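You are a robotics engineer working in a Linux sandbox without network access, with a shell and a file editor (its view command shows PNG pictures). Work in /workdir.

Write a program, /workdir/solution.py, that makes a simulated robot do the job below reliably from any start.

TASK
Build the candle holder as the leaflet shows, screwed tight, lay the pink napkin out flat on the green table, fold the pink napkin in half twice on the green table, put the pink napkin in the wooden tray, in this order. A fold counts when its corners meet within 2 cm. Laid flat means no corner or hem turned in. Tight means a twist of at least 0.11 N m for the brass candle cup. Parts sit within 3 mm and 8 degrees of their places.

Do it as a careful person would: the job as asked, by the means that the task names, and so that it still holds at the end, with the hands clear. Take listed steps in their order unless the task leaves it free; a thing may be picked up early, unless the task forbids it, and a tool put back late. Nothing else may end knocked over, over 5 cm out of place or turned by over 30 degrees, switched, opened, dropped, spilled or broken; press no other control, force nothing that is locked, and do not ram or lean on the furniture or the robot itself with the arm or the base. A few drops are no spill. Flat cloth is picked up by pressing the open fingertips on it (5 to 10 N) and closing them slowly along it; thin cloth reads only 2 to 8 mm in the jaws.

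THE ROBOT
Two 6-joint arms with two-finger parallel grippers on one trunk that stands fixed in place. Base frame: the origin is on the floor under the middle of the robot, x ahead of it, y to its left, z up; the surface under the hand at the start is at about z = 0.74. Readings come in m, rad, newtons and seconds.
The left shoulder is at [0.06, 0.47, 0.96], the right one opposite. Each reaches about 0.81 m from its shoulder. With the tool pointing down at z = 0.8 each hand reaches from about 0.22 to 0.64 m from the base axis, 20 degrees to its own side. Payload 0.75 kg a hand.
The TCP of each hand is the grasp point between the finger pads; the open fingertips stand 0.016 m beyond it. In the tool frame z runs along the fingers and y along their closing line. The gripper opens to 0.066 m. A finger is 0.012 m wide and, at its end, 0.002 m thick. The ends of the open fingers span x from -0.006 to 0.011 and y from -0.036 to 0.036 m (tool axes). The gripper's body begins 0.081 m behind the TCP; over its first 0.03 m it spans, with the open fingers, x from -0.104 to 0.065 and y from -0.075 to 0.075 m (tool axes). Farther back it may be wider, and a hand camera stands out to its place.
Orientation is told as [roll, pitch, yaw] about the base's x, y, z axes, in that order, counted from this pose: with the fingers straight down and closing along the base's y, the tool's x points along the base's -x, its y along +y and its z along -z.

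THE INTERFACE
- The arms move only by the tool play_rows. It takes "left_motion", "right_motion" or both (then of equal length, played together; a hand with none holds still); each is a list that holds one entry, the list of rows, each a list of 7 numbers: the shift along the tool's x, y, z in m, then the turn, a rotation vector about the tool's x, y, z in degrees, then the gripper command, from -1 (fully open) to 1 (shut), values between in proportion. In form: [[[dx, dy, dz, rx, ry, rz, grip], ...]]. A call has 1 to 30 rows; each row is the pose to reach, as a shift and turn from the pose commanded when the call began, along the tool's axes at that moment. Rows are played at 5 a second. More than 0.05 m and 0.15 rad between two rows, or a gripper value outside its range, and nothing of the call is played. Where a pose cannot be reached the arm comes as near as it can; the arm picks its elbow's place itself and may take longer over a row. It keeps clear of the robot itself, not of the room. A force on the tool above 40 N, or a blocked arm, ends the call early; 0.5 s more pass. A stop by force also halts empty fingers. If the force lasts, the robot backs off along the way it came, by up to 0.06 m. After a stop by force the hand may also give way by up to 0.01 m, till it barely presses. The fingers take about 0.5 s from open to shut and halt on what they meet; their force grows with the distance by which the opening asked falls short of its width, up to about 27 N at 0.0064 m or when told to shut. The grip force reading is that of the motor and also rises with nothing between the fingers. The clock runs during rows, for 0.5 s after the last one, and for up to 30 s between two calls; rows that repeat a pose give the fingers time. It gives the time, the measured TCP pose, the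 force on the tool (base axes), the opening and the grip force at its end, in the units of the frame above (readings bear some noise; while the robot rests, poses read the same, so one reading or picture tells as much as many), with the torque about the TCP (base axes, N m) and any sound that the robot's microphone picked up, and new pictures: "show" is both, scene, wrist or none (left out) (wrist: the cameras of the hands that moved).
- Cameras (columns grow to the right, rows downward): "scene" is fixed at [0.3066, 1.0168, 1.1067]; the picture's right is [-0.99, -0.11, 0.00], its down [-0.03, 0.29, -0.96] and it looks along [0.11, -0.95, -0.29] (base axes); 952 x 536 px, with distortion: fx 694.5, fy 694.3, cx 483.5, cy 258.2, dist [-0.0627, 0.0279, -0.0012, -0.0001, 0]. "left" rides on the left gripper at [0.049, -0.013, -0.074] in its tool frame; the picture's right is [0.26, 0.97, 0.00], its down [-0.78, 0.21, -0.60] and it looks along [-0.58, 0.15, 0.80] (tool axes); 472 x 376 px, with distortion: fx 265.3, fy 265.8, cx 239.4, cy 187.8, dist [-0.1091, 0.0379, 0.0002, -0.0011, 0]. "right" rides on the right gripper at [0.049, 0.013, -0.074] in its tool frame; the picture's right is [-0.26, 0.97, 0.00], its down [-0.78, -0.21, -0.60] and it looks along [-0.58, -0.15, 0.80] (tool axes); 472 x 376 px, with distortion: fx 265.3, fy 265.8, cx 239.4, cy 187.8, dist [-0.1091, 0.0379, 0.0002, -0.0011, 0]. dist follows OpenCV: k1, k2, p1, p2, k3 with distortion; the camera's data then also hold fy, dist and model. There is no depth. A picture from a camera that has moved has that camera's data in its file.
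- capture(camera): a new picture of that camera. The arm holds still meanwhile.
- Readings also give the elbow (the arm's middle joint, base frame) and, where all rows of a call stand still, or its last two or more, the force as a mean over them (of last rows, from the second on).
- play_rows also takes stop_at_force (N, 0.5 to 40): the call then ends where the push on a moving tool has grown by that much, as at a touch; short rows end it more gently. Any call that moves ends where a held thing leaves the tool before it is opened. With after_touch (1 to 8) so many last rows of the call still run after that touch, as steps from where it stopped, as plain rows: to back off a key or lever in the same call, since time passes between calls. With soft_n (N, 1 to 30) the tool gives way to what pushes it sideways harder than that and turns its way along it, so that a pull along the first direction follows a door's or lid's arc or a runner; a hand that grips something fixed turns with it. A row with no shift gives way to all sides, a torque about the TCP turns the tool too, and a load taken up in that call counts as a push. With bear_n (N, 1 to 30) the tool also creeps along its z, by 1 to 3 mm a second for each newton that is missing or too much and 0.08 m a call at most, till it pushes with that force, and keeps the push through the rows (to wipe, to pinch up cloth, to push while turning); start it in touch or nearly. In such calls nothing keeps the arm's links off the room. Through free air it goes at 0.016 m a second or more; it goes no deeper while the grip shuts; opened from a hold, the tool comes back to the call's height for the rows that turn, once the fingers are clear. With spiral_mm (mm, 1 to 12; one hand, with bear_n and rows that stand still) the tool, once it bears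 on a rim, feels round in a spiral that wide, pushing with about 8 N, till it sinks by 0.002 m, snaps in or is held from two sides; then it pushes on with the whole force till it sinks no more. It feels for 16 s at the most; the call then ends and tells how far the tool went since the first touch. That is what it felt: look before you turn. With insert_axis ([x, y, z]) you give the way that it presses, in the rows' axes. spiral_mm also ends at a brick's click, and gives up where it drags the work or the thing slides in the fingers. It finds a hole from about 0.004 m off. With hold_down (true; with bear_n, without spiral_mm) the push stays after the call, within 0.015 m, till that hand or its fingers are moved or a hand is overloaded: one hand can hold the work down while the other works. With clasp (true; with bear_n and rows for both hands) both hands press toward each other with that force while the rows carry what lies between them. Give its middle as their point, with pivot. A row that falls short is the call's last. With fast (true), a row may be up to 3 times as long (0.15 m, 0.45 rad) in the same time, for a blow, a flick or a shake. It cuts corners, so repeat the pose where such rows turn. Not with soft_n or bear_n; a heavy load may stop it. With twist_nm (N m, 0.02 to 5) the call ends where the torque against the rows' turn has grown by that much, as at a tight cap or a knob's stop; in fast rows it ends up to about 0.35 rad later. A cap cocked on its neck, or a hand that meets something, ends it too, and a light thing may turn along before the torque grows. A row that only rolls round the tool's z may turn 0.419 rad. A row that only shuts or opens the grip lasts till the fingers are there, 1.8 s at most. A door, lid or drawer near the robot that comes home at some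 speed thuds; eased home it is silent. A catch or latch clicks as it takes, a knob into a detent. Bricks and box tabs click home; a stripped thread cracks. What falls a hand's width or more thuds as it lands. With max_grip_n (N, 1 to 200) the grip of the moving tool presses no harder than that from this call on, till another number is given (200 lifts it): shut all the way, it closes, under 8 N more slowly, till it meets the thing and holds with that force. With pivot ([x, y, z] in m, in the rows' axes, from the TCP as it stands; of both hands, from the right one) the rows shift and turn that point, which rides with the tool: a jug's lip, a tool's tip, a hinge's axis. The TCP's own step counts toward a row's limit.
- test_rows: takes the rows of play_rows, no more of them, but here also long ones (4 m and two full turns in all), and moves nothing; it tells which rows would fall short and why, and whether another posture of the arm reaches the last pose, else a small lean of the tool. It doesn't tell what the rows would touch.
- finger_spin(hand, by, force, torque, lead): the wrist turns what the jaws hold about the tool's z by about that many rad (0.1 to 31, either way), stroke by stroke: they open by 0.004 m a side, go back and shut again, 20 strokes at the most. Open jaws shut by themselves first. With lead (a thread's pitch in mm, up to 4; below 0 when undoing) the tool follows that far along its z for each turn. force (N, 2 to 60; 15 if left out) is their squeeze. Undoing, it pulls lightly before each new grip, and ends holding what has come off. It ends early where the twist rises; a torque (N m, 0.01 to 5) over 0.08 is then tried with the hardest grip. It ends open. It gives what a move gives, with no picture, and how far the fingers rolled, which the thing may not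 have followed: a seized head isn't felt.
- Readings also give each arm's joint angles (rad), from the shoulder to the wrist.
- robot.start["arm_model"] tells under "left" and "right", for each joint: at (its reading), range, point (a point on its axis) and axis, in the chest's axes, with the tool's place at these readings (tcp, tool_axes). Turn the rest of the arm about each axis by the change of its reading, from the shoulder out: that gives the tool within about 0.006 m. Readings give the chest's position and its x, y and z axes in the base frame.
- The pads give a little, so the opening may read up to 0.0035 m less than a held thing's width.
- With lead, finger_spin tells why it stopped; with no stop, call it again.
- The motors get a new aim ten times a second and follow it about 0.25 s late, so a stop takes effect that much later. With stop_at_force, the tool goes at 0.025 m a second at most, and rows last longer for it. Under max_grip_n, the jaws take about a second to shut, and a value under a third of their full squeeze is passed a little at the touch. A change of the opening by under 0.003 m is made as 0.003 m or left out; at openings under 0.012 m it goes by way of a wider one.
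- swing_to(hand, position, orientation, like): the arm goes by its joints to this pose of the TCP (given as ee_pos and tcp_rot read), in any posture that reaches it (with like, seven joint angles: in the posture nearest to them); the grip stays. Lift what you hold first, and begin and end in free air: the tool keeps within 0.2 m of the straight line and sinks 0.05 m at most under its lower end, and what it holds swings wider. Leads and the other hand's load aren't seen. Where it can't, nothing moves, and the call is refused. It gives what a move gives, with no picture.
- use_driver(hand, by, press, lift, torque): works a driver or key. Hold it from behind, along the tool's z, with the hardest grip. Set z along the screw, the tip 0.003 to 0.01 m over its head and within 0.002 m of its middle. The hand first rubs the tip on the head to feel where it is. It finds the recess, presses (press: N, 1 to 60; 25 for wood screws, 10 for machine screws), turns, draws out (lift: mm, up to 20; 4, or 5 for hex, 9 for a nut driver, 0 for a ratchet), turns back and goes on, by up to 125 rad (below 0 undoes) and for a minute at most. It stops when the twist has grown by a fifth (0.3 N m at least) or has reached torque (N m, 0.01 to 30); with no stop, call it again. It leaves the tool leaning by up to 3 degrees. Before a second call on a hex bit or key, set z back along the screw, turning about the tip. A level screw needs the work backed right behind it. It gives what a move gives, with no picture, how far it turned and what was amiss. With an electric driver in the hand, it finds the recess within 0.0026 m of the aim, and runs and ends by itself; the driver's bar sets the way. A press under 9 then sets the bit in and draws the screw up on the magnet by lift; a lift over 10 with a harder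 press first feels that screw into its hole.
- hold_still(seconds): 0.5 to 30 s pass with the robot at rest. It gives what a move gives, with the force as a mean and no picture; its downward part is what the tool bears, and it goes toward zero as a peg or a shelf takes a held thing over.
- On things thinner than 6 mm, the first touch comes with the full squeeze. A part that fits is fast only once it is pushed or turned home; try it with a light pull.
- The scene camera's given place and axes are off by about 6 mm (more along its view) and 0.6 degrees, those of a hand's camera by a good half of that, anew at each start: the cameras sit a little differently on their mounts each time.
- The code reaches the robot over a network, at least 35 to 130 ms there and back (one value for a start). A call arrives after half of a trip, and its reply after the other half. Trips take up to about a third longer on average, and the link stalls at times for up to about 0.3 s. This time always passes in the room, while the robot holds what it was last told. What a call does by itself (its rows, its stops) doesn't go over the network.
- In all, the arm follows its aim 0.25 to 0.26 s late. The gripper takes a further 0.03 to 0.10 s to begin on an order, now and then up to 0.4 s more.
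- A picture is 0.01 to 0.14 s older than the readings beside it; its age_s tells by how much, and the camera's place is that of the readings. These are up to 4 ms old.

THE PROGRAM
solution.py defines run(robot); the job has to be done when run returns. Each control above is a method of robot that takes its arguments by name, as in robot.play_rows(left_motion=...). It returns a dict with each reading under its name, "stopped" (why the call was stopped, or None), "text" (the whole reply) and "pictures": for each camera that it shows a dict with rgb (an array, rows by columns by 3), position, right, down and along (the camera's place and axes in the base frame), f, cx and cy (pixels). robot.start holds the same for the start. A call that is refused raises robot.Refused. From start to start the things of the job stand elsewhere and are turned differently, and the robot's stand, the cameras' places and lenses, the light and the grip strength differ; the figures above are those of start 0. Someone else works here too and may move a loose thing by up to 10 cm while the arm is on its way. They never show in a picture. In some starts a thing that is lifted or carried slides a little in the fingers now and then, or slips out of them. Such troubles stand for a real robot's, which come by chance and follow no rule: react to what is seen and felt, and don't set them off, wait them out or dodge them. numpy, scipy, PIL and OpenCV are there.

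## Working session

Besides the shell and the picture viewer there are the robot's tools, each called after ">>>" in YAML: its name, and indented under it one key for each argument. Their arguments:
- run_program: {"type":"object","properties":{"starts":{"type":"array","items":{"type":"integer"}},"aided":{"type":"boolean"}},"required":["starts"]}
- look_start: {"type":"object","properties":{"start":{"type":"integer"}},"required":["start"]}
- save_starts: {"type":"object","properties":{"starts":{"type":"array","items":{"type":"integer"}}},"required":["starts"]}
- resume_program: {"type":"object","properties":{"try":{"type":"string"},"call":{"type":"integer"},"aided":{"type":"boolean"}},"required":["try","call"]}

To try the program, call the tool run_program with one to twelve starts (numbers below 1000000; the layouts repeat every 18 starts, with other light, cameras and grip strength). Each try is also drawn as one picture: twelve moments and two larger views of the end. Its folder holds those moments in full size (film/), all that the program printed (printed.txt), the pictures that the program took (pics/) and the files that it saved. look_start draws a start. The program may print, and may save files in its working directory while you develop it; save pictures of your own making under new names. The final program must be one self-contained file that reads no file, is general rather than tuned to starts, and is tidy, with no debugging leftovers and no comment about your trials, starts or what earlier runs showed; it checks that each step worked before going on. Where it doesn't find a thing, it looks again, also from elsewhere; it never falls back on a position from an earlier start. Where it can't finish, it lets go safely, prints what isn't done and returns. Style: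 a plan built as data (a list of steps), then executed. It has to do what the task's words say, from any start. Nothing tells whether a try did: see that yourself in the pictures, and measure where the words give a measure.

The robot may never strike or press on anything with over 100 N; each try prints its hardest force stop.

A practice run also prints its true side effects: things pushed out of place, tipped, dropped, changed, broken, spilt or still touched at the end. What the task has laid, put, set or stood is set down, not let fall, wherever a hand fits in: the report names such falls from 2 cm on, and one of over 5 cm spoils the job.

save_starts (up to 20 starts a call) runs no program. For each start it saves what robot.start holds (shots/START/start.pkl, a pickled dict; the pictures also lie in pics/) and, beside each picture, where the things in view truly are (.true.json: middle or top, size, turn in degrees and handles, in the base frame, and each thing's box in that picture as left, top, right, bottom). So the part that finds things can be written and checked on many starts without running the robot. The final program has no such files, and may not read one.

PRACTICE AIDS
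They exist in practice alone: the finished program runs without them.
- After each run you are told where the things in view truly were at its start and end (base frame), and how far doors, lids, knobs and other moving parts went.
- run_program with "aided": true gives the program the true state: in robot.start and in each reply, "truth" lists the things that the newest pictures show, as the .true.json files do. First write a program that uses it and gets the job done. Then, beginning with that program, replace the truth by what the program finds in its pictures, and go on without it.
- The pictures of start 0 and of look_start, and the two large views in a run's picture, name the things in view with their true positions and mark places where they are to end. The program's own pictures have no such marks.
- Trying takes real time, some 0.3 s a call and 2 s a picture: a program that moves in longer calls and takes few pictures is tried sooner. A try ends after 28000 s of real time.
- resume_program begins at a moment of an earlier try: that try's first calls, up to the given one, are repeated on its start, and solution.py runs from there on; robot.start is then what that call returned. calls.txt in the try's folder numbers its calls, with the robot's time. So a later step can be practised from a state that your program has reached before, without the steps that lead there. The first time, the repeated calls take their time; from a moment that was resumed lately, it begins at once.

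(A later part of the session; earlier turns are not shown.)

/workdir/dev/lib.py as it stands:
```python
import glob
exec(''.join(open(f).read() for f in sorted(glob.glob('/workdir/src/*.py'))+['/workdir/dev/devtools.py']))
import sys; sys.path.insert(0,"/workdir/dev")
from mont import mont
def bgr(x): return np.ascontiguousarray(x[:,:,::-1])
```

```bash
cd /workdir; cat src/20_robot.py src/25_planning.py
```

```text
# --------------------------------------------------------------------------------------------
# Arms and cameras
# --------------------------------------------------------------------------------------------

class Arm:
    """One arm: its kinematics, the errors of its readings, and its last state."""

    JOINTS = [0, 1, 3, 4, 5, 6]
    UPPER_ARM = 0.306
    FOREARM = 0.3
    HAND = 0.2          # from the wrist to the TCP
    REACH = 0.588       # from the shoulder to the wrist, a little short of a stretched elbow
    LOWEST = 0.06       # the elbow stays this far over the shoulder, short of that joint's stop
    SAG = np.array([0, 0.04, 0.023, 0.035, 0.05, 0])                    # rad a joint gives per metre of the hand's lever
    GIVE = np.array([0.007, 0.0038, 0.0029, 0.012, 0.012, 0])           # rad a joint gives per N m
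    STICK = np.array([0.0042, 0.0098, 0.0078, 0.001, 0.001, 0.003])     # rad a joint trails its command, for friction

    def __init__(self, name, start):
        model = start["arm_model"][name]
        self.name = name
        self.side = 1 if name == "left" else -1
        self.base = np.array(start["chest position"])
        self.axes = np.array([unit(model["axis"][j]) for j in self.JOINTS])
        self.points = np.array(model["point"])[self.JOINTS]
        self.zero = np.array(model["at"])[self.JOINTS]
        self.limits = np.array(model["range"])[self.JOINTS]
        self.tcp = np.array(model["tcp"])
        left, _, right = np.linalg.svd(np.array(model["tool_axes"]).T)
        self.tool = left @ right
        self.shoulder = self.base + self.points[1]
        self.offsets = np.zeros(6)      # true joint angles less their readings
        self.mount = np.zeros(6)        # the camera's shift on its mount and its turn about the fingertips
        self.table = np.zeros(3)        # the table's colour in the camera
        self.lead = np.zeros(6)         # how far each joint's command is ahead of it
        self.load = np.zeros(6)         # and how much farther, to press the tool down
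        self.aim = np.zeros(6)          # the joint angles that the last row was meant to reach
        self.read(start)
        self.grip = grip_for(self.width)
        self.resync()

    def chain(self, q):
        """Joint axes, points on them, and the tool's position and orientation at these angles."""
        rot, pos, axes, points = np.eye(3), self.base, [], []
        for axis, point, angle in zip(self.axes, self.points, q - self.zero):
            axes.append(rot @ axis)
            points.append(rot @ point + pos)
            rot = rot @ turn(axis * angle)
            pos = points[-1] - rot @ point
        return np.array(axes), np.array(points), rot @ self.tcp + pos, rot @ self.tool

    def solve(self, pos, rot, q):
        """Joint angles near q that put the tool at this pose, or as near to it as they get."""
        for _ in range(40):
            axes, points, now_pos, now_rot = self.chain(q)
            miss = np.r_[pos - now_pos, turn_of(rot @ now_rot.T)]
            if np.abs(miss).max() < 2e-6:
                break
            jacobian = np.c_[np.cross(axes, now_pos - points), axes].T
            step = np.linalg.solve(jacobian.T @ jacobian + 1e-5 * np.eye(6), jacobian.T @ miss)
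            q = q + step * min(1.0, 0.3 / max(np.abs(step).max(), 1e-9))
            q[2] = max(q[2], self.limits[2, 0] + 0.1)
        return q

    def read(self, reply):
        roll, pitch, yaw = reply[self.name + "_tcp_rot"]
        rot = turn([0, 0, yaw]) @ turn([0, pitch, 0]) @ turn([roll, 0, 0]) @ DOWN
        self.reading = (np.array(reply[self.name + "_ee_pos"]), rot)
        self.q = self.solve(*self.reading, np.array(reply[self.name + "_joint angles"])[self.JOINTS])
        self.width = reply[self.name + "_width"]
        self.force = np.array(reply.get(self.name + "_mean force", reply[self.name + "_force"]))
        self.torque = np.array(reply[self.name + "_torque"])

    def sag(self, q):
        axes, points, tcp, tool = self.chain(q)
        return self.SAG * np.cross(axes, tcp - 0.09 * tool[:, 2] - points)[:, 2]

    def resync(self):
        """Reckon the commanded orientation, along whose axes rows are told, from the reading."""
        self.commanded = self.chain(self.q + self.sag(self.q))[3]

    def slacken(self):
        """Take it that the command lies where the arm has come to rest."""
        self.lead, self.load = np.zeros(6), np.zeros(6)

    @property
    def pose(self):
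        """Where the tool truly is."""
        return self.chain(self.q + self.offsets)[2:]

    @property
    def pos(self):
        return self.pose[0]

    @property
    def rot(self):
        return self.pose[1]

    @property
    def tip(self):
        pos, rot = self.pose
        return pos + TIP * rot[:, 2]

    def forearm(self, wrist):
        """The elbow's axis and the forearm's direction, with the wrist at this place or these places."""
        line = wrist - self.shoulder
        far = np.linalg.norm(line, axis=-1, keepdims=True)
        hinge = unit(np.cross(UP, line))
        bend = np.arccos(np.clip((self.FOREARM ** 2 + far ** 2 - self.UPPER_ARM ** 2) / (2 * self.FOREARM * far), -1, 1))
        return hinge, (np.cos(bend) * line + np.sin(bend) * np.cross(hinge, line)) / far

    def wrist(self, pos, rot):
        """The wrist's place, the forearm's roll and the wrist's pitch and roll, for a pose or for poses."""
        closing, pointing = rot[..., 1], rot[..., 2]
        place = pos - self.HAND * pointing
        hinge, forearm = self.forearm(place)
        axis = np.cross(forearm, pointing)
        angles = [np.arctan2(dot(np.cross(hinge, axis), forearm), dot(hinge, axis)),
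                  np.arctan2(np.linalg.norm(axis, axis=-1), dot(forearm, pointing)),
                  np.arctan2(dot(np.cross(axis, closing), pointing), dot(axis, closing))]
        return np.concatenate([place, np.stack(angles, -1)], -1)

    def pose_of(self, wrist):
        """The pose that belongs to a wrist's place and angles."""
        hinge, forearm = self.forearm(wrist[:3])
        axis = turn(forearm * wrist[3]) @ hinge
        pointing = turn(axis * wrist[4]) @ forearm
        closing = turn(pointing * wrist[5]) @ axis
        return wrist[:3] + self.HAND * pointing, np.stack([np.cross(closing, pointing), closing, pointing], 1)

    def glide(self, a, b, share):
        """The pose a share of the way from a to b, with the wrist on a straight line and its joints turning evenly."""
        return self.pose_of((1 - share) * self.wrist(*a) + share * self.wrist(*b))

    def reaches(self, pos, rot):
        """Whether a pose is in reach and clear of the stand, with the wrist not straight and no joint near a stop."""
        wrist = self.wrist(pos, rot)
        far = np.linalg.norm(wrist[..., :3] - self.shoulder, axis=-1)
        elbow = wrist[..., :3] - self.FOREARM * self.forearm(wrist[..., :3])[1] - self.shoulder
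        clear = ((pos[..., 0] > 0.225) | (pos[..., 2] > 0.9)) & (hand_box((pos, rot)).gap(STAND) > 0)
        return (clear & (far > 0.22) & (far < self.REACH) & (elbow[..., 2] > self.LOWEST) & (np.abs(wrist[..., 3]) < 1.45)
                & (wrist[..., 4] > 0.3) & (wrist[..., 4] < 2.0) & (np.abs(wrist[..., 5]) < 2.9))

    def follows(self, *path):
        """Whether every pose along these straight legs is in reach, with no wrist roll past its stop."""
        poses = [between(a, b, share) for a, b in zip(path, path[1:]) for share in np.linspace(0, 1, 7)]
        return (all(self.reaches(*pose) for pose in poses)
                and np.abs(np.diff([self.wrist(*pose)[5] for pose in poses])).max() < 2)

    def bearing(self, xy):
        return heading(np.asarray(xy)[:2] - self.shoulder[:2])

    def leaning(self, tip, yaw, most=0.8):
        """The most upright pose that puts the fingertips at tip with this yaw, or None."""
        for lean in np.arange(0, most + 0.001, 0.025):
            rot = attitude(yaw, lean)
            if self.reaches(tip - TIP * rot[:, 2], rot):
                return tip - TIP * rot[:, 2], rot
        return None

    def reaching(self, tip, rot, most=1.25):
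        """The pose with the fingertips at tip that is tilted least from rot, outward, to be in reach; or None."""
        hinge = np.r_[-across(toward(self.bearing(tip))), 0]
        for tilt in np.arange(0, most + 0.001, 0.025):
            tilted = turn(hinge * tilt) @ rot
            if self.reaches(tip - TIP * tilted[:, 2], tilted):
                return tip - TIP * tilted[:, 2], tilted
        return None

    def rows(self, poses, grips, presses):
        """The rows that lead through these true poses with these downward forces.

        Each joint is led by what its friction holds back and by what it gives under the force. Rows count
        from the last command, which the readings give away only while the tool presses on nothing.
        """
        q, lead, rows = self.aim if self.load.any() else self.q, self.lead, []
        start = self.chain(q + self.sag(q) + lead + self.load)[2:]
        if not self.load.any() and norm(turn_of(self.commanded @ start[1].T)) > 0.06:
            self.resync()
        turned_at = q + self.load
        for pose, grip, press in zip(poses, grips, presses):
            q = self.solve(*pose, q + self.offsets) - self.offsets
            axes, points, tcp, tool = self.chain(q)
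            self.load = -press * self.GIVE * np.cross(axes, tcp + TIP * tool[:, 2] - points)[:, 2]
            moves = np.abs(q + self.load - turned_at) > 0.0012
            lead = np.where(moves, self.STICK * np.sign(q + self.load - turned_at), lead)
            turned_at = np.where(moves, q + self.load, turned_at)
            pos, rot = self.chain(q + self.sag(q) + lead + self.load)[2:]
            shift = self.commanded.T @ (pos - start[0])
            swing = self.commanded.T @ turn_of(rot @ start[1].T)
            rows.append([*shift, *np.degrees(swing), grip])
        self.aim, self.lead = q, lead
        return rows


def halved(rows):
    """The arms' rows, with more put in wherever a step would be too long."""
    table = np.array(list(rows.values()))
    while True:
        steps = np.diff(table[..., :6], axis=1, prepend=0)
        long = ((np.linalg.norm(steps[..., :3], axis=2) > 0.049) | (np.linalg.norm(steps[..., 3:], axis=2) > 8.4)).any(0)
        if not long.any():
            return dict(zip(rows, table))
        middles = table - np.pad(steps, ((0, 0), (0, 0), (0, 1))) / 2
        table = np.insert(table, np.flatnonzero(long), middles[:, long], axis=1)


def grip_for(width):
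    """The gripper command for this gap."""
    return float(np.clip(1 - 2 * width / OPENING, -1, 1))


class View:
    """A picture with its camera. The place of a hand's camera follows that arm's calibration."""

    def __init__(self, picture, arm=None):
        self.rgb = np.ascontiguousarray(picture["rgb"])
        self.size = np.array(self.rgb.shape[1::-1])
        self.matrix = np.array([[picture["f"], 0, picture["cx"]],
                                [0, picture.get("fy", picture["f"]), picture["cy"]], [0, 0, 1.0]])
        self.dist = np.array(picture.get("dist", np.zeros(5)), float)
        left, _, right = np.linalg.svd(np.stack([picture[k] for k in ("right", "down", "along")], 1))
        self.told = (np.array(picture["position"], float), left @ right)
        self.arm = arm
        if arm:
            self.joints = arm.chain(arm.q)
            self.width = arm.width
        self.place()

    def free(self):
        """The pixels that the fingers leave free."""
        return ~finger_mask(self, 4)

    def tint(self):
        """The log colours, less those of the table."""
        return log_colour(self.rgb) - self.arm.table

    def placed(self, offsets, mount):
        """The camera's pose, given these errors of the joints and of its mount."""
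        axes, points, tcp, tool = self.joints
        tip, twist = tcp + TIP * tool[:, 2], turn(tool @ mount[3:])
        pos, rot = tip + twist @ (self.told[0] - tip) + tool @ mount[:3], twist @ self.told[1]
        for j in range(5, -1, -1):
            swing = turn(axes[j] * offsets[j])
            pos, rot = points[j] + swing @ (pos - points[j]), swing @ rot
        return pos, rot

    def place(self):
        arm = self.arm
        self.pos, self.rot = self.placed(arm.offsets, arm.mount) if arm else self.told

    def project(self, points):
        """Pixels of base-frame points; far outside the picture for what the camera cannot see."""
        local = (np.asarray(points, float) - self.pos) @ self.rot
        flat = local[..., :2] / np.maximum(local[..., 2:], 1e-6)
        x, y = flat[..., 0], flat[..., 1]
        r2 = np.minimum(x * x + y * y, 4.0)
        k1, k2, p1, p2, k3 = self.dist
        gain = 1 + r2 * (k1 + r2 * (k2 + r2 * k3))
        u = x * gain + 2 * p1 * x * y + p2 * (r2 + 2 * x * x)
        v = y * gain + p1 * (r2 + 2 * y * y) + 2 * p2 * x * y
        pixels = np.stack([u, v], -1) * np.diag(self.matrix)[:2] + self.matrix[:2, 2]
        return np.where(r2[..., None] < 4.0, pixels, -1e4)

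    def local_rays(self, pixels):
        pixels = np.asarray(pixels, float)
        flat = cv2.undistortPoints(pixels.reshape(-1, 1, 2), self.matrix, self.dist)[:, 0]
        rays = np.c_[flat, np.ones(len(flat))]
        return (rays / np.linalg.norm(rays, axis=1, keepdims=True)).reshape(*pixels.shape[:-1], 3)

    def rays(self, pixels):
        return self.local_rays(pixels) @ self.rot.T

    def ground(self, pixels, height=0.0):
        """Where the rays of these pixels meet the level at this height over the table."""
        rays = self.rays(pixels)
        return self.pos + rays * ((TABLE_Z + height - self.pos[2]) / np.minimum(rays[..., 2:], -1e-3))

    def sample(self, image, points):
        """Values of an image of this view at the pixels of a 2-D array of points."""
        pixels = self.project(points).astype(np.float32)
        return cv2.remap(image, pixels[..., 0], pixels[..., 1], cv2.INTER_LINEAR)


class Body:
    """The robot's two arms, moved in true base-frame poses."""

    def __init__(self, robot):
        self.robot = robot
        self.left, self.right = self.arms = [Arm(name, robot.start) for name in ("left", "right")]
        self.reply = robot.start

    def take(self, reply):
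        self.reply = reply
        for arm in self.arms:
            arm.read(reply)
        return reply

    def view(self, arm=None):
        """A new picture from an arm's camera, or from the scene camera."""
        name = arm.name if arm else "scene"
        return View(self.robot.capture(camera=name)["pictures"][name], arm)

    def play(self, rows, **options):
        """Play rows, given for each arm; tells why the call was stopped, or None."""
        motions = {arm.name + "_motion": [np.array(own, float).tolist()] for arm, own in rows.items()}
        try:
            stopped = self.take(self.robot.play_rows(**motions, **options))["stopped"]
        except self.robot.Refused as refusal:
            for arm in rows:
                arm.slacken()
            raise Again(f"the robot refuses a move: {refusal}")
        for arm, own in rows.items():
            swing = np.radians(own[-1][3:6])
            arm.grip = own[-1][6]
            arm.commanded = arm.commanded @ turn(swing)
            if stopped:
                arm.slacken()
                if norm(swing) > 0.02:
                    arm.resync()
        return stopped

    def follow(self, poses, grip=None, press=0.0, **options):
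        """Move arms together through their poses, one a row. Grip and press are numbers, or lists by row."""
        total = len(next(iter(poses.values())))
        size = math.ceil(total / math.ceil(total / 20))
        for first in range(0, total, size):
            part = slice(first, first + size)
            rows = {arm: arm.rows(own[part], np.resize(arm.grip if grip is None else grip, total)[part],
                                  np.resize(press, total)[part]) for arm, own in poses.items()}
            stopped = self.play(halved(rows), **options)
            if stopped:
                return stopped
            for arm, own in poses.items():
                if not arm.load.any():
                    arm.lead = np.clip(arm.aim + arm.lead - arm.q, -arm.STICK, arm.STICK)
                goal = own[part][-1]
                if norm(goal[0] - arm.pos) > 0.03 or norm(turn_of(goal[1] @ arm.rot.T)) > 0.2:
                    arm.slacken()
                    stopped = "the arm falls short"
                    say("W SHORT", arm.name, goal[0], arm.pos)
            if stopped:
                return stopped
        return None

    def move(self, paths, speed=0.2, rest=0, **options):
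        """Move arms together along straight legs through their lists of poses, equal in number."""
        poses = {arm: [] for arm in paths}
        last = {arm: arm.pose for arm in paths}
        for leg in zip(*paths.values()):
            goal = dict(zip(paths, leg))
            count = max(max(norm(goal[arm][0] - last[arm][0]) * 5 / speed,
                            norm(turn_of(goal[arm][1] @ last[arm][1].T)) / 0.11) for arm in paths)
            count = max(1, math.ceil(count))
            for arm in paths:
                poses[arm] += [between(last[arm], goal[arm], (k + 1) / count) for k in range(count)]
            last = goal
        return self.follow({arm: own + own[-1:] * rest for arm, own in poses.items()}, **options)

    def travel(self, goals, speed=0.25, **options):
        """Move arms through free air to their poses, however far their wrists have to turn."""
        starts = {arm: arm.pose for arm in goals}
        shares = np.linspace(0, 1, 9)
        paths = {arm: [arm.glide(starts[arm], goals[arm], share) for share in shares] for arm in goals}
        step = max(max(norm(b[0] - a[0]) * 5 / speed, norm(turn_of(b[1] @ a[1].T)) / 0.135)
                   for path in paths.values() for a, b in zip(path, path[1:]))
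        count = max(1, math.ceil(8 * step))
        return self.follow({arm: [arm.glide(starts[arm], goals[arm], (k + 1) / count) for k in range(count)]
                            for arm in goals}, **options)

    def go(self, arm, *path, **options):
        return self.move({arm: path}, **options)

    def still(self, arms, grips, **options):
        """Rows that only work the fingers."""
        return self.play({arm: [[0, 0, 0, 0, 0, 0, grip] for grip in grips] for arm in arms}, **options)

    def roll(self, arm, angle, step=0.4, grip=None, **options):
        """Turn only the last joint, by this much a row."""
        count = math.ceil(abs(angle) / step)
        arm.aim = arm.aim - np.r_[np.zeros(5), angle]
        grip = arm.grip if grip is None else grip
        return self.play({arm: [[0, 0, 0, 0, 0, math.degrees(angle) * (k + 1) / count, grip] for k in range(count)]}, **options)

    def settle(self, goals, within=0.001, tries=4):
        """Bring arms to their poses against the friction of their joints."""
        for _ in range(tries):
            off = {arm: [pose] for arm, pose in goals.items()
                   if norm(pose[0] - arm.pos) > within or norm(turn_of(pose[1] @ arm.rot.T)) > 12 * within}
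            if not off:
                return True
            self.move(off, speed=0.1)
        return False


# --------------------------------------------------------------------------------------------
# Planning how the hands hold cloth
# --------------------------------------------------------------------------------------------

LEANS = np.arange(-1.2, 1.21, 0.1)
LEANED = np.array([attitude(0, lean) for lean in LEANS])


class Station:
    """A place for the fingertips, with their closing line level along a heading or tilted toward it.

    The hand is free to lean about that line, and to tilt by up to slack more or less.
    """

    def __init__(self, tip, closing, tilt=0.0, slack=0.0):
        self.tip, self.closing, self.tilt, self.slack = np.array(tip, float), closing, tilt, slack

    def choices(self, arm, flip, obstacles):
        """For each lean, the cost, position and orientation of an arm's best pose, with its hand this way round."""
        tilts = np.arange(-self.slack, self.slack + 0.01, 0.15)
        tilts -= tilts[np.abs(tilts).argmin()]
        hinge = np.r_[-across(toward(self.closing)), 0]
        leaned = turn(UP * (self.closing + flip * math.pi / 2)) @ LEANED
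        rot = np.array([turn(hinge * (self.tilt + tilt)) for tilt in tilts])[:, None] @ leaned
        pos = tipped(self.tip, rot)[0]
        good = arm.reaches(pos, rot)
        for box in obstacles:
            good[good] = hand_box((pos[good], rot[good])).gap(box) > 0.005
        cost = np.where(good, np.add.outer(1.5 * tilts ** 2, LEANS ** 2) + 0.03 * arm.wrist(pos, rot)[..., 5] ** 2, np.inf)
        best = cost.argmin(0), np.arange(len(LEANS))
        return cost[best], pos[best], rot[best]


def joint_cost(choices):
    """The cost of the arms' choices taken together, by their leans; infinite where the hands would meet."""
    cost = functools.reduce(np.add.outer, [own[0] for own in choices]).copy()
    if len(choices) == 2:
        picks = np.nonzero(np.isfinite(cost))
        first, second = (hand_box((pos[pick], rot[pick])) for (_, pos, rot), pick in zip(choices, picks))
        cost[picks] += np.where(first.gap(second) > 0.02, 0, np.inf)
    return cost


def plan_hands(stations, obstacles, stiffness):
    """Poses for a list of {arm: Station}: their cost and a list of {arm: pose}, or infinity and None.

    The stiffness weighs how a hand's lean changes from one station to the next.
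    """
    arms, best = list(stations[0]), (math.inf, None)
    choices = functools.cache(lambda k, arm, flip: stations[k][arm].choices(arm, flip, obstacles))
    change = stiffness * np.subtract.outer(LEANS, LEANS) ** 2
    for flips in itertools.product((1, -1), repeat=len(arms)):
        totals, reached = [], 0.0
        while len(totals) < len(stations) and np.isfinite(reached).any():
            reached = reached + joint_cost([choices(len(totals), *key) for key in zip(arms, flips)])
            totals.append(reached)
            for _ in arms:
                reached = (reached[..., None] + change).min(-2).T
        if not totals[-1].min() / len(stations) < best[0]:
            continue
        poses, ahead = [], 0.0
        for k in reversed(range(len(stations))):
            picks = np.unravel_index((totals[k] + ahead).argmin(), totals[k].shape)
            ahead = functools.reduce(np.add.outer, [change[pick] for pick in picks])
            poses.insert(0, {arm: tuple(own[pick] for own in choices(k, arm, flip)[1:]) for arm, flip, pick in zip(arms, flips, picks)})
        if np.abs(np.diff([[arm.wrist(*own[arm])[5] for arm in arms] for own in poses], axis=0)).max(initial=0) < 2:
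            best = totals[-1].min() / len(stations), poses
    return best


def in_line(arms, middle, line, span, height, closing, tilt=0.0, slack=0.0):
    """Stations for both hands, a span apart on a line that runs from the right hand to the left."""
    return {arm: Station(at(middle + line * arm.side * span / 2, height), closing, tilt, slack) for arm in arms}


def legs(poses):
    """A list of {arm: pose} as {arm: list of poses}."""
    return {arm: [own[arm] for own in poses] for arm in poses[0]}
```

```bash
cd /workdir; cat dev/z7.py dev/z2.py dev/devtools.py dev/t8.py dev/r1.py; python3 dev/t8.py 045_start40 3
```

```text
KEYS=[4,22,40,58,11,29,47,65,0,10,3,8]
VARIANTS=dict(zip(KEYS,[0,1,2,3,3,2,1,0,2,3,0,1]))
def close_ups(f,xy):
    body=f.body; arm=body.left; body.travel({body.right:park_pose(body.right)})
    for yaw in (-1.2,-0.3):
        body.travel({arm:arm.reaching(at(xy-0.035*toward(yaw),0.05),attitude(yaw,-0.1))},grip=-1); body.view(arm)
    f.rise([arm])
def tuck(f,k):
    q=f.napkin.quad; M=q[k-1]+q[k-3]-q[k-2]; rim=f.napkin.rim; R=rim[np.linalg.norm(rim-M,axis=1).argmin()]
    way=unit(q[k-2]-M); say('W tuck',M,R); return R,way
def one(f,a,b,press):
    f.drag(*f.plan([{f.body.left:Station(at(xy,0.001),math.pi/2,0,0.6)} for xy in (a,b)])[1],press=press)
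def flip(f):
    f.swept=[NEAR,NEAR]; hem,poses=f.plan_sweep(); arms=f.body.arms
    st=[{arm:Station(poses[0][arm][0]+TIP*poses[0][arm][1][:,2],math.pi/2) for arm in arms}]+f.hem_stations(f.site,-hem,HEM_SPAN)[:-2]
    c,a=f.site; st.insert(1,in_line(arms,c+toward(a)*hem*0.16,across(toward(a)),HEM_SPAN,0.1,a+math.pi/2,0,0.6))
    poses=f.plan(st)[1]; f.pinch(poses[0],HEM_GAP,7); f.carry(poses[1:4],0.15,rest=3); f.carry(poses[4:],0.14); f.release(arms)
def experiment(robot):
    robot=Recorder(robot); body=Body(robot); load_cal(body,'1'); room,b,f=dev_restore(body,'044_start1/state045.pkl'); f.choose_site()
    f.look(np.array([0.45,0])); R,way=tuck(f,0); close_ups(f,R)
    one(f,R+0.012*way,R+0.045*way,2); f.look(); close_ups(f,R+0.02*way)
    flip(f); f.look(); R,way=tuck(f,3); close_ups(f,R)
    f.square_up(); f.look()
    f.swept=[FAR,FAR]; f.sweep(*f.plan_sweep()); f.look()
def run(robot):
    if robot.start['t']>0.5: return experiment(robot)
    robot,body,room,b,f=dev_setup(robot)
    dev_execute(robot,room,b,f,make_plan(b,f)[9:13],900)
def dev_clear(body,room,b):
    arm=body.left; ty=room.tray[0][1]+0.335 if room.tray else 0
    def true_places():
        body.view()
        for p in PARTS: room.places[p]=true_of(body,p)[:2]
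    true_places()
    for _ in range(6):
        near=[p for p in PARTS if room.places[p][1]-p.radius<0.285]
        if not near: break
        p=max(near,key=lambda p:room.places[p][1]); x,y=room.places[p]
        rot=attitude(-math.pi/2); g=grip_for(min(1.3*p.radius,0.06))
        a=arm.reaching(at((x,y-p.radius-0.02),0.004),rot); z=arm.reaching(at((x,0.30+0.3*p.radius),0.004),rot)
        body.travel({arm:raised(a,0.11)},grip=g); body.go(arm,a); body.go(arm,z,speed=0.1); body.go(arm,raised(z,0.11))
        true_places()
    say('W cleared',{p.name:room.places[p].round(2).tolist() for p in PARTS})
    body.travel({arm:park_pose(arm)})
def dev_setup(robot,clear=True):
    robot=Recorder(robot); body=Body(robot); key=dev_key(robot); f0=f'/workdir/dev/cal/room{key}.pkl'
    if os.path.exists(f0):
        load_cal(body,key); room,b,f=dev_restore(body,f'../dev/cal/room{key}.pkl')
        if robot.start['t']<0.5: body.travel({arm:park_pose(arm) for arm in body.arms})
    else:
        views,spots,share,unsure=calibrate(body)
        pickle.dump([(a.offsets,a.mount,0,a.table) for a in body.arms],open(f'/workdir/dev/cal/{key}.pkl','wb'))
        room=Room(views,spots); b=Builder(body,room); f=Folder(body,room,views); del views
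        body.travel({arm:park_pose(arm) for arm in body.arms})
        if not room.tray: f.find_tray()
        dev_save(robot,room,b,f); open(f0,'wb').write(open(f'state{robot.n:03d}.pkl','rb').read())
    if clear and robot.start['t']<0.5: dev_clear(body,room,b)
    return robot,body,room,b,f
# ---- development only ----
import pickle, time, os, sys
np.set_printoptions(precision=4, suppress=True, linewidth=170)
_LOG=open('dev.txt','w') if os.path.exists('.link') else sys.stdout
def say(*a):
    print(*a,file=_LOG,flush=True)
class Recorder:
    def __init__(s,robot):
        s._r=robot; s.start=robot.start; s.Refused=robot.Refused; s.n=0; s.truth={}; s._t(robot.start)
        s.f=open('log.pkl','wb'); pickle.dump(('start',{},robot.start),s.f); s.t0=time.time(); s.time=robot.start.get('t',0)
    def _t(s,r):
        for t in r.get('truth') or []:
            if 'centre' in t: s.truth[t['name']]=t
    def __getattr__(s,name):
        def call(**kw):
            r=getattr(s._r,name)(**kw); s.n+=1; s._t(r); s.time=r.get('t',s.time)
            r2=dict(r)
            if r.get('pictures'):
                r2['pictures']={c:{**p,'rgb':cv2.imencode('.png',p['rgb'])[1]} for c,p in r['pictures'].items()}
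            pickle.dump((name,kw,r2),s.f); s.f.flush()
            if name!='capture':
                hs=[h for h in('left','right') if h+'_motion' in kw or kw.get('hand')==h]
                say(f"  [{s.n}] t={s.time:.1f} rt={time.time()-s.t0:.0f} {name}",{k:v for k,v in kw.items() if 'motion' not in k} or '',*[f"{h[0]}:{len(kw.get(h+'_motion',[[]])[0])} {r[h+'_ee_pos']} F{r[h+'_force']} Tz{r[h+'_torque'][2]} w{r[h+'_width']}" for h in hs if h+'_ee_pos' in r],(r.get('stopped') or '')[:150],*[l for l in r['text'].split('\n') if ':' not in l[:32] and not l.startswith(('stopped','left joints','right joints'))],*[l for l in r['text'].split('\n') if l.startswith('sound')])
            else: say(f"  [{s.n}] capture {kw['camera']}")
            return r
        return call
def read_log(path):
    out=[]
    with open(path+'/log.pkl','rb') as f:
        while True:
            try: x=pickle.load(f)
            except Exception: break
            if isinstance(x,list): return x
            for p in (x[2].get('pictures') or {}).values():
                if p['rgb'].ndim<3: p['rgb']=cv2.imdecode(p['rgb'],1)
            out.append(x)
    return out
class Replay:
    def __init__(s,start): s.start=start
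def logged_views(path):
    L=read_log(path); body=Body(Replay(L[0][2])); V=[]
    for n,(name,kw,r) in enumerate(L):
        if 'left_ee_pos' in r: body.take(r)
        for c,p in (r.get('pictures') or {}).items():
            v=View(p,{'left':body.left,'right':body.right}.get(c)); v.n=n; v.cam=c; v.raw=p; v.truth={t['name']:t for t in r.get('truth') or [] if 'centre' in t}; V.append(v)
    return L,body,V
def dev_key(robot):
    return os.path.basename(os.getcwd()).split('_start')[1].split('_')[0]
def dev_cal(robot, body):
    """calibrate, or load the calibration when resumed"""
    f=f'/workdir/dev/cal/{dev_key(robot)}.pkl'
    if robot.start['t']>0.5 or (os.path.exists(f) and globals().get('SKIP_CAL')):
        for a,c in zip(body.arms,pickle.load(open(f,'rb'))): a.offsets,a.mount,_,a.table=c
        return
    views,spots,share,unsure=calibrate(body); say('cal',len(spots),share,np.degrees(unsure))
    for a in body.arms: say(np.degrees(a.offsets),a.mount)
    pickle.dump([(a.offsets,a.mount,0,a.table) for a in body.arms],open(f,'wb'))
def load_cal(body,key,V=()):
    for a,c in zip(body.arms,pickle.load(open(f'/workdir/dev/cal/{key}.pkl','rb'))): a.offsets,a.mount,_,a.table=c
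    for v in V: v.place()
def map_image(top):
    t=top.tint; g=t[...,2]-(t[...,0]+t[...,1])/3
    im=np.clip(np.exp(np.dstack([g+t[...,1]-0.1,g,g+t[...,0]-0.1]))*150,0,255).astype(np.uint8)*top.known[...,None].astype(np.uint8)
    return np.ascontiguousarray(im[::-1,::-1])
def map_px(top,xy):
    p=(np.asarray(xy)[...,:2]-top.origin)/top.step; n=len(top.xy)
    return np.round(np.stack([n-1-p[...,1],n-1-p[...,0]],-1)).astype(np.int32)
def draw_napkin(nap,truth=None,marks=()):
    top=nap.map; im=map_image(top); P=lambda xy:tuple(int(x) for x in map_px(top,xy))
    cv2.polylines(im,[map_px(top,nap.rim)],True,(255,120,0),1)
    for c in nap.corners:
        for d in (c.first,c.second): cv2.line(im,P(c.xy),P(c.xy+0.02*d),(0,0,0),1)
        cv2.putText(im,f'{c.score:.2f}',P(c.xy-0.02*unit(c.first+c.second)+[0,0.012]),0,0.4,(0,0,160),1)
    if truth:
        for k,c in enumerate(truth['own_corners']): cv2.circle(im,P(c),2,(0,255,255),-1); cv2.putText(im,str(k),P(c),0,0.4,(0,255,255),1)
    for m in marks: cv2.circle(im,P(m),3,(0,200,0),-1)
    return im
TRUE_NAMES={'birch foot':'birch foot','leaf collar':'teal leaf collar','berry ring':'red berry ring','drip dish':'brass drip dish','candle cup':'brass candle cup','candle':'short red candle'}
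def true_of(body,part):
    t=body.robot.truth.get(TRUE_NAMES[part.name])
    return np.array(t['centre'])-[0,0,TABLE_Z+part.height/2] if t else np.zeros(3)
def dev_survey(run):
    """views and spots of an earlier try's look round"""
    L,b,V=logged_views('/workdir/runs/'+run); load_cal(b,run.split('start')[1],V)
    vs=[v for v in V if v.arm and 0<v.n<28]
    return vs,adjust(vs,find_tracks(vs),b.arms)[0]
def dev_steps(b,steps):
    try:
        for f in steps:
            for k in range(6):
                try:
                    if k: b.recover()
                    f(); break
                except Again as e: say('W AGAIN',e)
            else: raise Failed('tries')
    except Failed as e: say('W FAILED',e); print('failed',e)
def dev_corners(body):
    if not body.robot.truth: return ''
    body.view(); return [[round(x*1000) for x in (c[0],c[1],c[2]-TABLE_Z)] for c in body.robot.truth['pink napkin']['own_corners']]
def dev_look(f):
    n=f.napkin; r=f.body.robot; t=r.truth.get('pink napkin')
    cv2.imwrite(f'nap{r.n:03d}.png',draw_napkin(n,t,n.quad))
    say('LOOK',r.n,'rt',round(time.time()-r.t0),'area',round(n.area/SIDE**2,3),(n.sides*1000).round(),(n.diagonals*1000).round(),(n.sizes*1000).round(),(n.missing*1000).round(),n.whole,*([t['lies_open'],t['top_z'],[[round(x*1000) for x in (c[0],c[1],c[2]-TABLE_Z)] for c in t['own_corners']]] if t else []))
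    if time.time()-r.t0>r.__dict__.get('limit',1e9): raise Late()
def dev_variant(body): return VARIANTS.get(int(dev_key(body.robot)),0)
VARIANTS={}
def dev_save(robot,room,b,f):
    d=dict(places={p.name:v for p,v in room.places.items()},built=[p.name for p in room.built],leaflet=room.leaflet and (room.leaflet.middle,room.leaflet.axes,room.leaflet.half),tray=room.tray,edge=room.edge,space=room.space,level=b.level,site=f.site,hem=f.swept,centre=f.napkin.centre)
    pickle.dump(d,open(f'state{robot.n:03d}.pkl','wb'))
def dev_restore(body,path):
    d=pickle.load(open('/workdir/runs/'+path,'rb')); P={p.name:p for p in PARTS}
    room=Room.__new__(Room); room.places={P[n]:v for n,v in d['places'].items()}; room.built=[P[n] for n in d['built']]; room.leaflet=d['leaflet'] and Box(*d['leaflet'])
    room.tray,room.edge,room.space=d['tray'],d['edge'],d['space']; room.map=Map.__new__(Map); room.map.step=0.004; room.map.xy=np.array([-0.1,-0.55])+0.004*np.stack(np.mgrid[:300,:300],-1)
    b=Builder(body,room); b.level=d['level']; f=Folder.__new__(Folder); f.body,f.room,f.site,f.swept=body,room,d['site'],d['hem'] if isinstance(d['hem'],list) else [FAR]; f.napkin=Napkin.__new__(Napkin); f.napkin.centre=d['centre']
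    return room,b,f
def dev_execute(robot,room,b,f,plan,limit=1e9):
    def wrap_(step,act=None):
        act=step.action
        def go():
            dev_save(robot,room,b,f); act()
        step.action=go
    for s in plan: wrap_(s)
    robot.limit=limit
    try: left=execute(plan)
    except Late: left=['late']
    say('W LEFT',left); print('left:',left[:1],'rt',round(time.time()-robot.t0))
class Late(Exception): pass
"""hand pictures by call number: run n..."""
exec(open('/workdir/dev/lib.py').read())
L,b,V=logged_views('runs/'+sys.argv[1]); ns=[int(a) for a in sys.argv[3:]]
if not ns: print([(v.n,v.cam[0]) for v in V])
else:
    vs=[v for v in V if v.n in ns]; cv2.imwrite('v/a.png',mont([bgr(v.rgb) for v in vs],int(sys.argv[2]),min(1,1420/472/int(sys.argv[2])),[f'{v.n}{v.cam[0]}' for v in vs]))
"""LOOK after each step name, with true corner gaps"""
import sys,re,glob,ast,numpy as np,itertools
for b in sys.argv[1].split(','):
  for d in sorted(glob.glob(f'/workdir/runs/{b}_start*'),key=lambda s:int(s.split('start')[1])):
    step=None
    try: lines=open(d+'/dev.txt').read().split('\n')
    except: continue
    for l in lines:
        if l.startswith('W STEP'): step=l[7:]
        if l.startswith('LOOK') and step and re.search(sys.argv[2],step) and '[[' in l:
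            c=np.array(ast.literal_eval(l[l.index('[['):]))
            g=sorted(np.linalg.norm(a[:2]-b_[:2]) for a,b_ in itertools.combinations(c,2))
            print(d.split('/')[-1],step[-10:],l[5:l.index('[[')].replace('.]',']').replace('. ',' '),'gaps',np.round(g).astype(int),'z',c[:,2])
[(0, 's'), (0, 'r'), (0, 'l'), (2, 's'), (7, 's'), (12, 's'), (17, 's'), (20, 'l'), (21, 'r'), (31, 's'), (33, 's'), (35, 's'), (41, 'l'), (42, 'r'), (45, 'l'), (46, 'r'), (52, 'l'), (53, 'r'), (56, 's'), (57, 'l'), (58, 'r'), (60, 's'), (61, 'l'), (62, 'r'), (64, 's'), (69, 'l'), (70, 'r'), (73, 'l'), (74, 'r'), (80, 'l'), (81, 'r'), (84, 's'), (85, 'l'), (86, 'r'), (89, 's'), (90, 'l'), (91, 'r'), (93, 's'), (99, 'l'), (100, 'r')]
```

```bash
cd /workdir; grep -E '^W|^LOOK' runs/045_start40/dev.txt | cut -c1-260 | tail -32; python3 dev/t8.py 045_start40 4 73 74 80 81 85 86 90 91 69 70 99 100
```

```text
W site (array([0.412, 0.064]), 0.0)
W STEP lay the napkin out flat
LOOK 21 rt 65 area 0.332 [167. 162. 136. 213.] [244. 234.] [191. 231.] [  5.  42.  11. 107.] True 0.33 0.798 [[406, 96, 1], [459, 38, 4], [405, -79, 1], [290, 142, 1]]
W sweep -1 318 0 0.46 6.79 [0.2866 0.1093] [ 0.3722 -0.0643]
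W pinch [12, 11] [0.0018, 0.0016] [0.0018, 0.0016]
W carried [0.0018, 0.0016] [[625, 198, 25], [693, -84, 35], [619, -42, 289], [627, 158, 276]]
W carried [0.0018, 0.0016] [[604, 218, 8], [568, -101, 1], [278, -55, 10], [288, 175, 4]]
W carried [0.0018, 0.0016] [[597, 221, 8], [570, -100, 1], [281, -41, 7], [284, 169, 1]]
LOOK 42 rt 295 area 0.987 [311. 318. 311. 308.] [435. 448.] [323. 329.] [ 2.  6.  3. 10.] True 0.98 0.75 [[565, 210, 10], [565, -103, 1], [242, -112, 1], [246, 211, 1]]
W STEP fold the napkin in half
W fold (array([0.4002, 0.053 ]), -0.004403855054103234) (array([0.3825, 0.07  ]), 0.18000000000000002) 0.286 [[-0.0, -0.0, -0.0, -0.0, -0.0, -0.0, -0.0], [-0.1, -0.1, -0.1, -0.1, -0.1, -0.1, -0.1]]
W line left [ 0.001 -0.   ]
W line right [-0.  0.]
W e [array([-0.1, -0.1,  2.4]), array([-0.9,  1.8,  1. ])]
W pinch [7, 8] [0.0018, 0.0018] [0.0018, 0.0018]
W carried [0.0018, 0.0018] [[523, 211, 10], [518, -107, 1], [279, -106, 1], [284, 211, 1]]
W carried [0.0018, 0.0018] [[505, 254, 10], [567, -58, 6], [565, -63, 3], [490, 249, 7]]
W taut [array([ 7.81, -3.97,  0.84]), array([13.33, 12.16, -0.64])] 284
W carried [0.0018, 0.0018] [[444, 243, 10], [499, -70, 4], [500, -75, 1], [443, 242, 1]]
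LOOK 70 rt 471 area 0.502 [158. 321. 155. 310.] [352. 353.] [162. 329.] [2. 3. 1. 9.] True 0.51 0.753 [[444, 243, 10], [497, -70, 4], [498, -75, 1], [443, 242, 1]]
W STEP fold the napkin in half again
W fold (array([0.3888, 0.0753]), 1.7386465652262368) (array([0.39, 0.  ]), 2.941592653589793) -0.118 [[0.3, 0.3, 0.3, 0.3, 0.3, 0.3, 0.3], [-0.4, -0.4, -0.4, -0.4, -0.4, -0.4, -0.4]]
W line left [-0.0001  0.0005]
W line right [ 0.0003 -0.002 ]
W e [array([ 1.5, -0.8,  2.7]), array([-1.6, -0.8, -0.4])]
W pinch [15, 13] [0.0028, 0.0016] [0.0028, 0.0016]
W carried [0.0028, 0.0016] [[449, 200, 10], [505, -17, 2], [505, -20, 1], [451, 204, 1]]
W carried [0.0028, 0.0016] [[255, 108, 17], [288, 115, 28], [283, 110, 13], [269, 111, 13]]
W taut [array([-1.59, -7.13,  2.76]), array([-0.29,  4.85,  2.23])] 122
W carried [0.0028, 0.0016] [[324, 94, 12], [344, 103, 1], [325, 98, 1], [322, 99, 1]]
LOOK 100 rt 728 area 0.271 [157. 163. 151. 154.] [215. 226.] [173. 175.] [12.  1.  4. 12.] True 0.26 0.761 [[324, 93, 11], [344, 102, 1], [326, 98, 1], [322, 99, 1]]
W LEFT []
```

View /workdir/v/a.png

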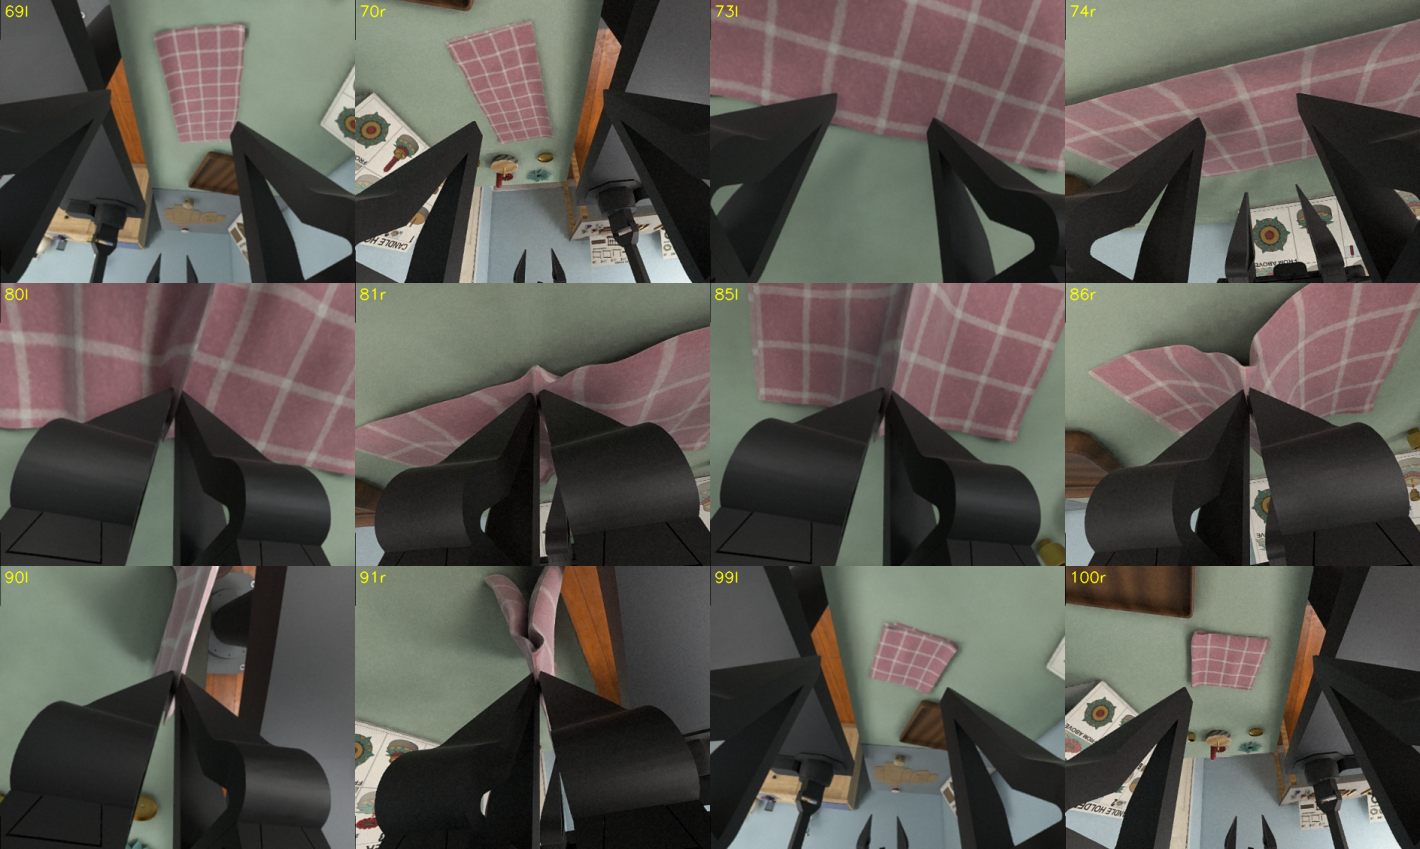

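```bash
cd /workdir; for s in 40 58 29 65 0 11 4 22 47 8; do echo "== $s"; awk '/STEP fold the napkin in half again/{f=1} f' runs/045_start$s/dev.txt | grep -E '^W (fold|pinch|carried|taut)|^LOOK' | cut -c1-200 | sed 's/\[\[0.*//; s/array//g; s/LOOK.*True//' ; done; cat dev/t1.py
```

```text
== 40
W fold (([0.3888, 0.0753]), 1.7386465652262368) (([0.39, 0.  ]), 2.941592653589793) -0.118 
W pinch [15, 13] [0.0028, 0.0016] [0.0028, 0.0016]
W carried [0.0028, 0.0016] [[449, 200, 10], [505, -17, 2], [505, -20, 1], [451, 204, 1]]
W carried [0.0028, 0.0016] [[255, 108, 17], [288, 115, 28], [283, 110, 13], [269, 111, 13]]
W taut [([-1.59, -7.13,  2.76]), ([-0.29,  4.85,  2.23])] 122
W carried [0.0028, 0.0016] [[324, 94, 12], [344, 103, 1], [325, 98, 1], [322, 99, 1]]
 0.26 0.761 [[324, 93, 11], [344, 102, 1], [326, 98, 1], [322, 99, 1]]
== 58
W fold (([0.3886, 0.0717]), 1.737226168258843) (([0.39, 0.  ]), 2.941592653589793) -0.118 
W pinch [10, 14] [0.0037, 0.0036] [0.0029, 0.0036]
W carried [0.0029, 0.0036] [[451, 195, 10], [493, -23, 1], [490, -28, 1], [448, 197, 1]]
W carried [0.0029, 0.0035] [[264, 92, 14], [290, 99, 22], [283, 91, 10], [273, 88, 9]]
W taut [([-0.42, -5.61,  3.07]), ([-0.02,  4.85,  2.9 ])] 125
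W carried [0.003, 0.0035] [[326, 93, 9], [341, 92, 1], [324, 88, 1], [322, 90, 1]]
 0.26 0.767 [[326, 93, 10], [342, 92, 1], [324, 88, 1], [322, 90, 1]]
== 29
W fold (([0.4002, 0.0737]), 1.7516279109332327) (([0.39, 0.  ]), 2.941592653589793) -0.118 
W pinch [14, 10] [0.003, 0.0021] [0.003, 0.0021]
W carried [0.003, 0.0021] [[460, 203, 1], [506, -30, 4], [502, -34, 5], [458, 205, 1]]
W carried [0.003, 0.0021] [[265, 106, 11], [282, 102, 19], [275, 105, 8], [266, 109, 7]]
W taut [([-1.27, -4.9 ,  2.98]), ([0.06, 2.69, 2.52])] 125
W carried [0.003, 0.0021] [[319, 96, 2], [341, 102, 1], [322, 96, 1], [317, 100, 1]]
 0.27 0.764 [[319, 96, 2], [342, 102, 1], [322, 97, 1], [317, 100, 1]]
== 65
W fold (([0.3878, 0.0745]), 1.7449622683961166) (([0.39, 0.  ]), 2.941592653589793) -0.118 
W pinch [10, 13] [0.0027, 0.0029] [0.0027, 0.0029]
W carried [0.0027, 0.0029] [[454, 201, 1], [501, -11, 4], [501, -18, 4], [449, 201, 1]]
W carried [0.0027, 0.0029] [[265, 102, 12], [286, 110, 26], [288, 101, 17], [269, 90, 8]]
W taut [([-1.48, -5.61,  2.91]), ([-0.17,  4.84,  3.15])] 124
W carried [0.0029, 0.0027] [[320, 93, 2], [347, 98, 1], [331, 96, 1], [318, 86, 1]]
 0.27 0.765 [[322, 93, 1], [348, 98, 1], [332, 95, 1], [320, 87, 1]]
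== 0
W fold (([0.4003, 0.0766]), 1.7497591375068104) (([0.39, 0.  ]), 2.941592653589793) -0.118 
W pinch [10, 12] [0.0027, 0.0023] [0.0027, 0.0023]
W carried [0.0027, 0.0023] [[464, 213, 9], [507, -23, 5], [501, -26, 1], [456, 214, 1]]
W carried [0.0027, 0.0023] [[257, 97, 12], [301, 93, 20], [279, 86, 11], [266, 88, 6]]
W taut [([-2.15, -5.14,  2.85]), ([-0.19,  4.01,  2.23])] 125
W carried [0.0027, 0.0023] [[322, 96, 10], [346, 89, 1], [322, 82, 1], [315, 89, 1]]
 0.27 0.77 [[332, 109, 10], [355, 101, 1], [330, 93, 1], [326, 102, 1]]
== 11
W fold (([0.402, 0.075]), 1.7458157782359733) (([0.39, 0.  ]), 2.941592653589793) -0.118 
W pinch [8, 15] [0.0019, 0.0023] [0.0019, 0.0023]
W carried [0.0019, 0.0023] [[433, 201, 3], [498, -41, 6], [500, -49, 3], [426, 210, 1]]
W carried [0.0019, 0.0023] [[234, 74, 13], [270, 96, 7], [282, 57, 4], [192, 19, -20]]
W taut [([-1.49, -6.04,  3.17]), ([-0.25,  5.24,  2.97])] 123
W carried [0.0019, 0.0027] [[316, 63, 2], [319, 89, 1], [307, 48, 14], [276, 16, 20]]
 0.29 0.778 [[317, 64, 2], [320, 89, 1], [306, 47, 14], [276, 16, 20]]
== 4
W fold (([0.3878, 0.0743]), 1.7434284374110423) (([0.39, 0.  ]), 2.941592653589793) -0.118 
W pinch [10, 12] [0.0018, 0.0017] [0.0018, 0.0017]
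W carried [0.0018, 0.0017] [[451, 201, 8], [485, -44, 1], [463, -68, 1], [432, 222, 1]]
W carried [0.0018, 0.0017] [[246, 100, 12], [276, 95, 7], [308, -12, 1], [190, -1, -7]]
W taut [([-1.26, -3.46,  2.81]), ([-0.1 ,  1.94,  2.42])] 125
W carried [0.0018, 0.0017] [[323, 88, 11], [322, 88, 1], [330, -17, 1], [225, -46, 1]]
 0.32 0.784 [[323, 89, 11], [322, 88, 1], [330, -17, 1], [225, -47, 1]]
== 22
W fold (([0.3891, 0.0718]), 1.7516716533541372) (([0.39, 0.  ]), 2.941592653589793) -0.118 
W pinch [10, 6] [0.0022, 0.0017] [0.0022, 0.0017]
W carried [0.0022, 0.0017] [[448, 200, 9], [484, -39, 1], [467, -56, 1], [438, 199, 1]]
W carried [0.0022, 0.0017] [[247, 91, 12], [279, 88, 11], [311, -29, 1], [199, 9, -31]]
W taut [([-0.81, -3.45,  2.79]), ([-0.8 ,  1.17,  2.02])] 128
W carried [0.0022, 0.0017] [[323, 80, 9], [331, 79, 1], [331, -13, 1], [259, -11, 3]]
 0.29 0.774 [[323, 80, 9], [332, 79, 1], [330, -12, 1], [258, -10, 3]]
== 47
W fold (([0.3895, 0.0722]), 1.7547801116232347) (([0.39, 0.  ]), 2.941592653589793) -0.118 
W pinch [16, 11] [0.0024, 0.0024] [0.0024, 0.0024]
W carried [0.0024, 0.0024] [[493, -38, 1], [469, -66, 1], [423, 212, 1], [448, 205, 1]]
W carried [0.0024, 0.0024] [[275, 96, 12], [293, -21, 1], [245, 37, 1], [270, 93, 14]]
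W taut [([-0.94, -5.79,  3.15]), ([-0.57,  3.69,  2.79])] 124
W carried [0.0024, 0.0021] [[326, 87, 1], [320, -25, 0], [266, 22, 1], [320, 92, 3]]
 0.31 0.772 [[328, 87, 1], [320, -26, 0], [265, 24, 1], [322, 93, 3]]
== 8
W fold (([0.3961, 0.0687]), 1.7362464079385598) (([0.39, 0.  ]), 2.941592653589793) -0.118 
W pinch [13, 18] [0.0018, 0.0032] [0.0018, 0.0021]
W carried [0.0018, 0.0021] [[434, 213, 1], [443, 202, 1], [468, -42, 1], [466, -48, 1]]
W carried [0.0018, 0.0021] [[218, 25, 1], [270, 82, 10], [276, 68, 20], [277, -43, 1]]
W taut [([-1.25, -6.01,  3.17]), ([-0.28,  5.38,  2.69])] 125
W carried [0.0018, 0.0024] [[236, -4, 1], [311, 96, 1], [326, 65, 4], [309, -32, 1]]
 0.34 0.769 [[241, -8, 1], [320, 93, 1], [334, 61, 4], [314, -35, 1]]
"""scene crop at the hang of a fold: batch step(1|2) starts"""
exec(open('/workdir/dev/lib.py').read())
import re
ims=[]; names=[]
for s in sys.argv[3:]:
    d=f'runs/{sys.argv[1]}_start{s}'; lines=open(d+'/dev.txt').read().split('\n'); step=None; n=None; ns=[]
    for l in lines:
        if l.startswith('W STEP'): step=l
        m=re.match(r'  \[(\d+)\] capture scene',l)
        if m and step and step.endswith('in half' if sys.argv[2]=='1' else 'again'): ns.append(int(m[1]))
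    L,b,V=logged_views(d); load_cal(b,s,V)
    for v in [v for v in V if v.cam=='scene' and v.n in ns[:2]]:
        T=v.truth['pink napkin']; x,y=v.project(np.array(T['centre'])).astype(int); y=np.clip(y,110,536-110); im=cv2.resize(bgr(v.rgb)[y-110:y+110,x-85:x+85],None,fx=2,fy=2,interpolation=cv2.INTER_CUBIC)
        ims.append(im); names.append(f'{s}:{v.n}')
    del L,V
cv2.imwrite('v/a.png',mont(ims,4,1,names))
```

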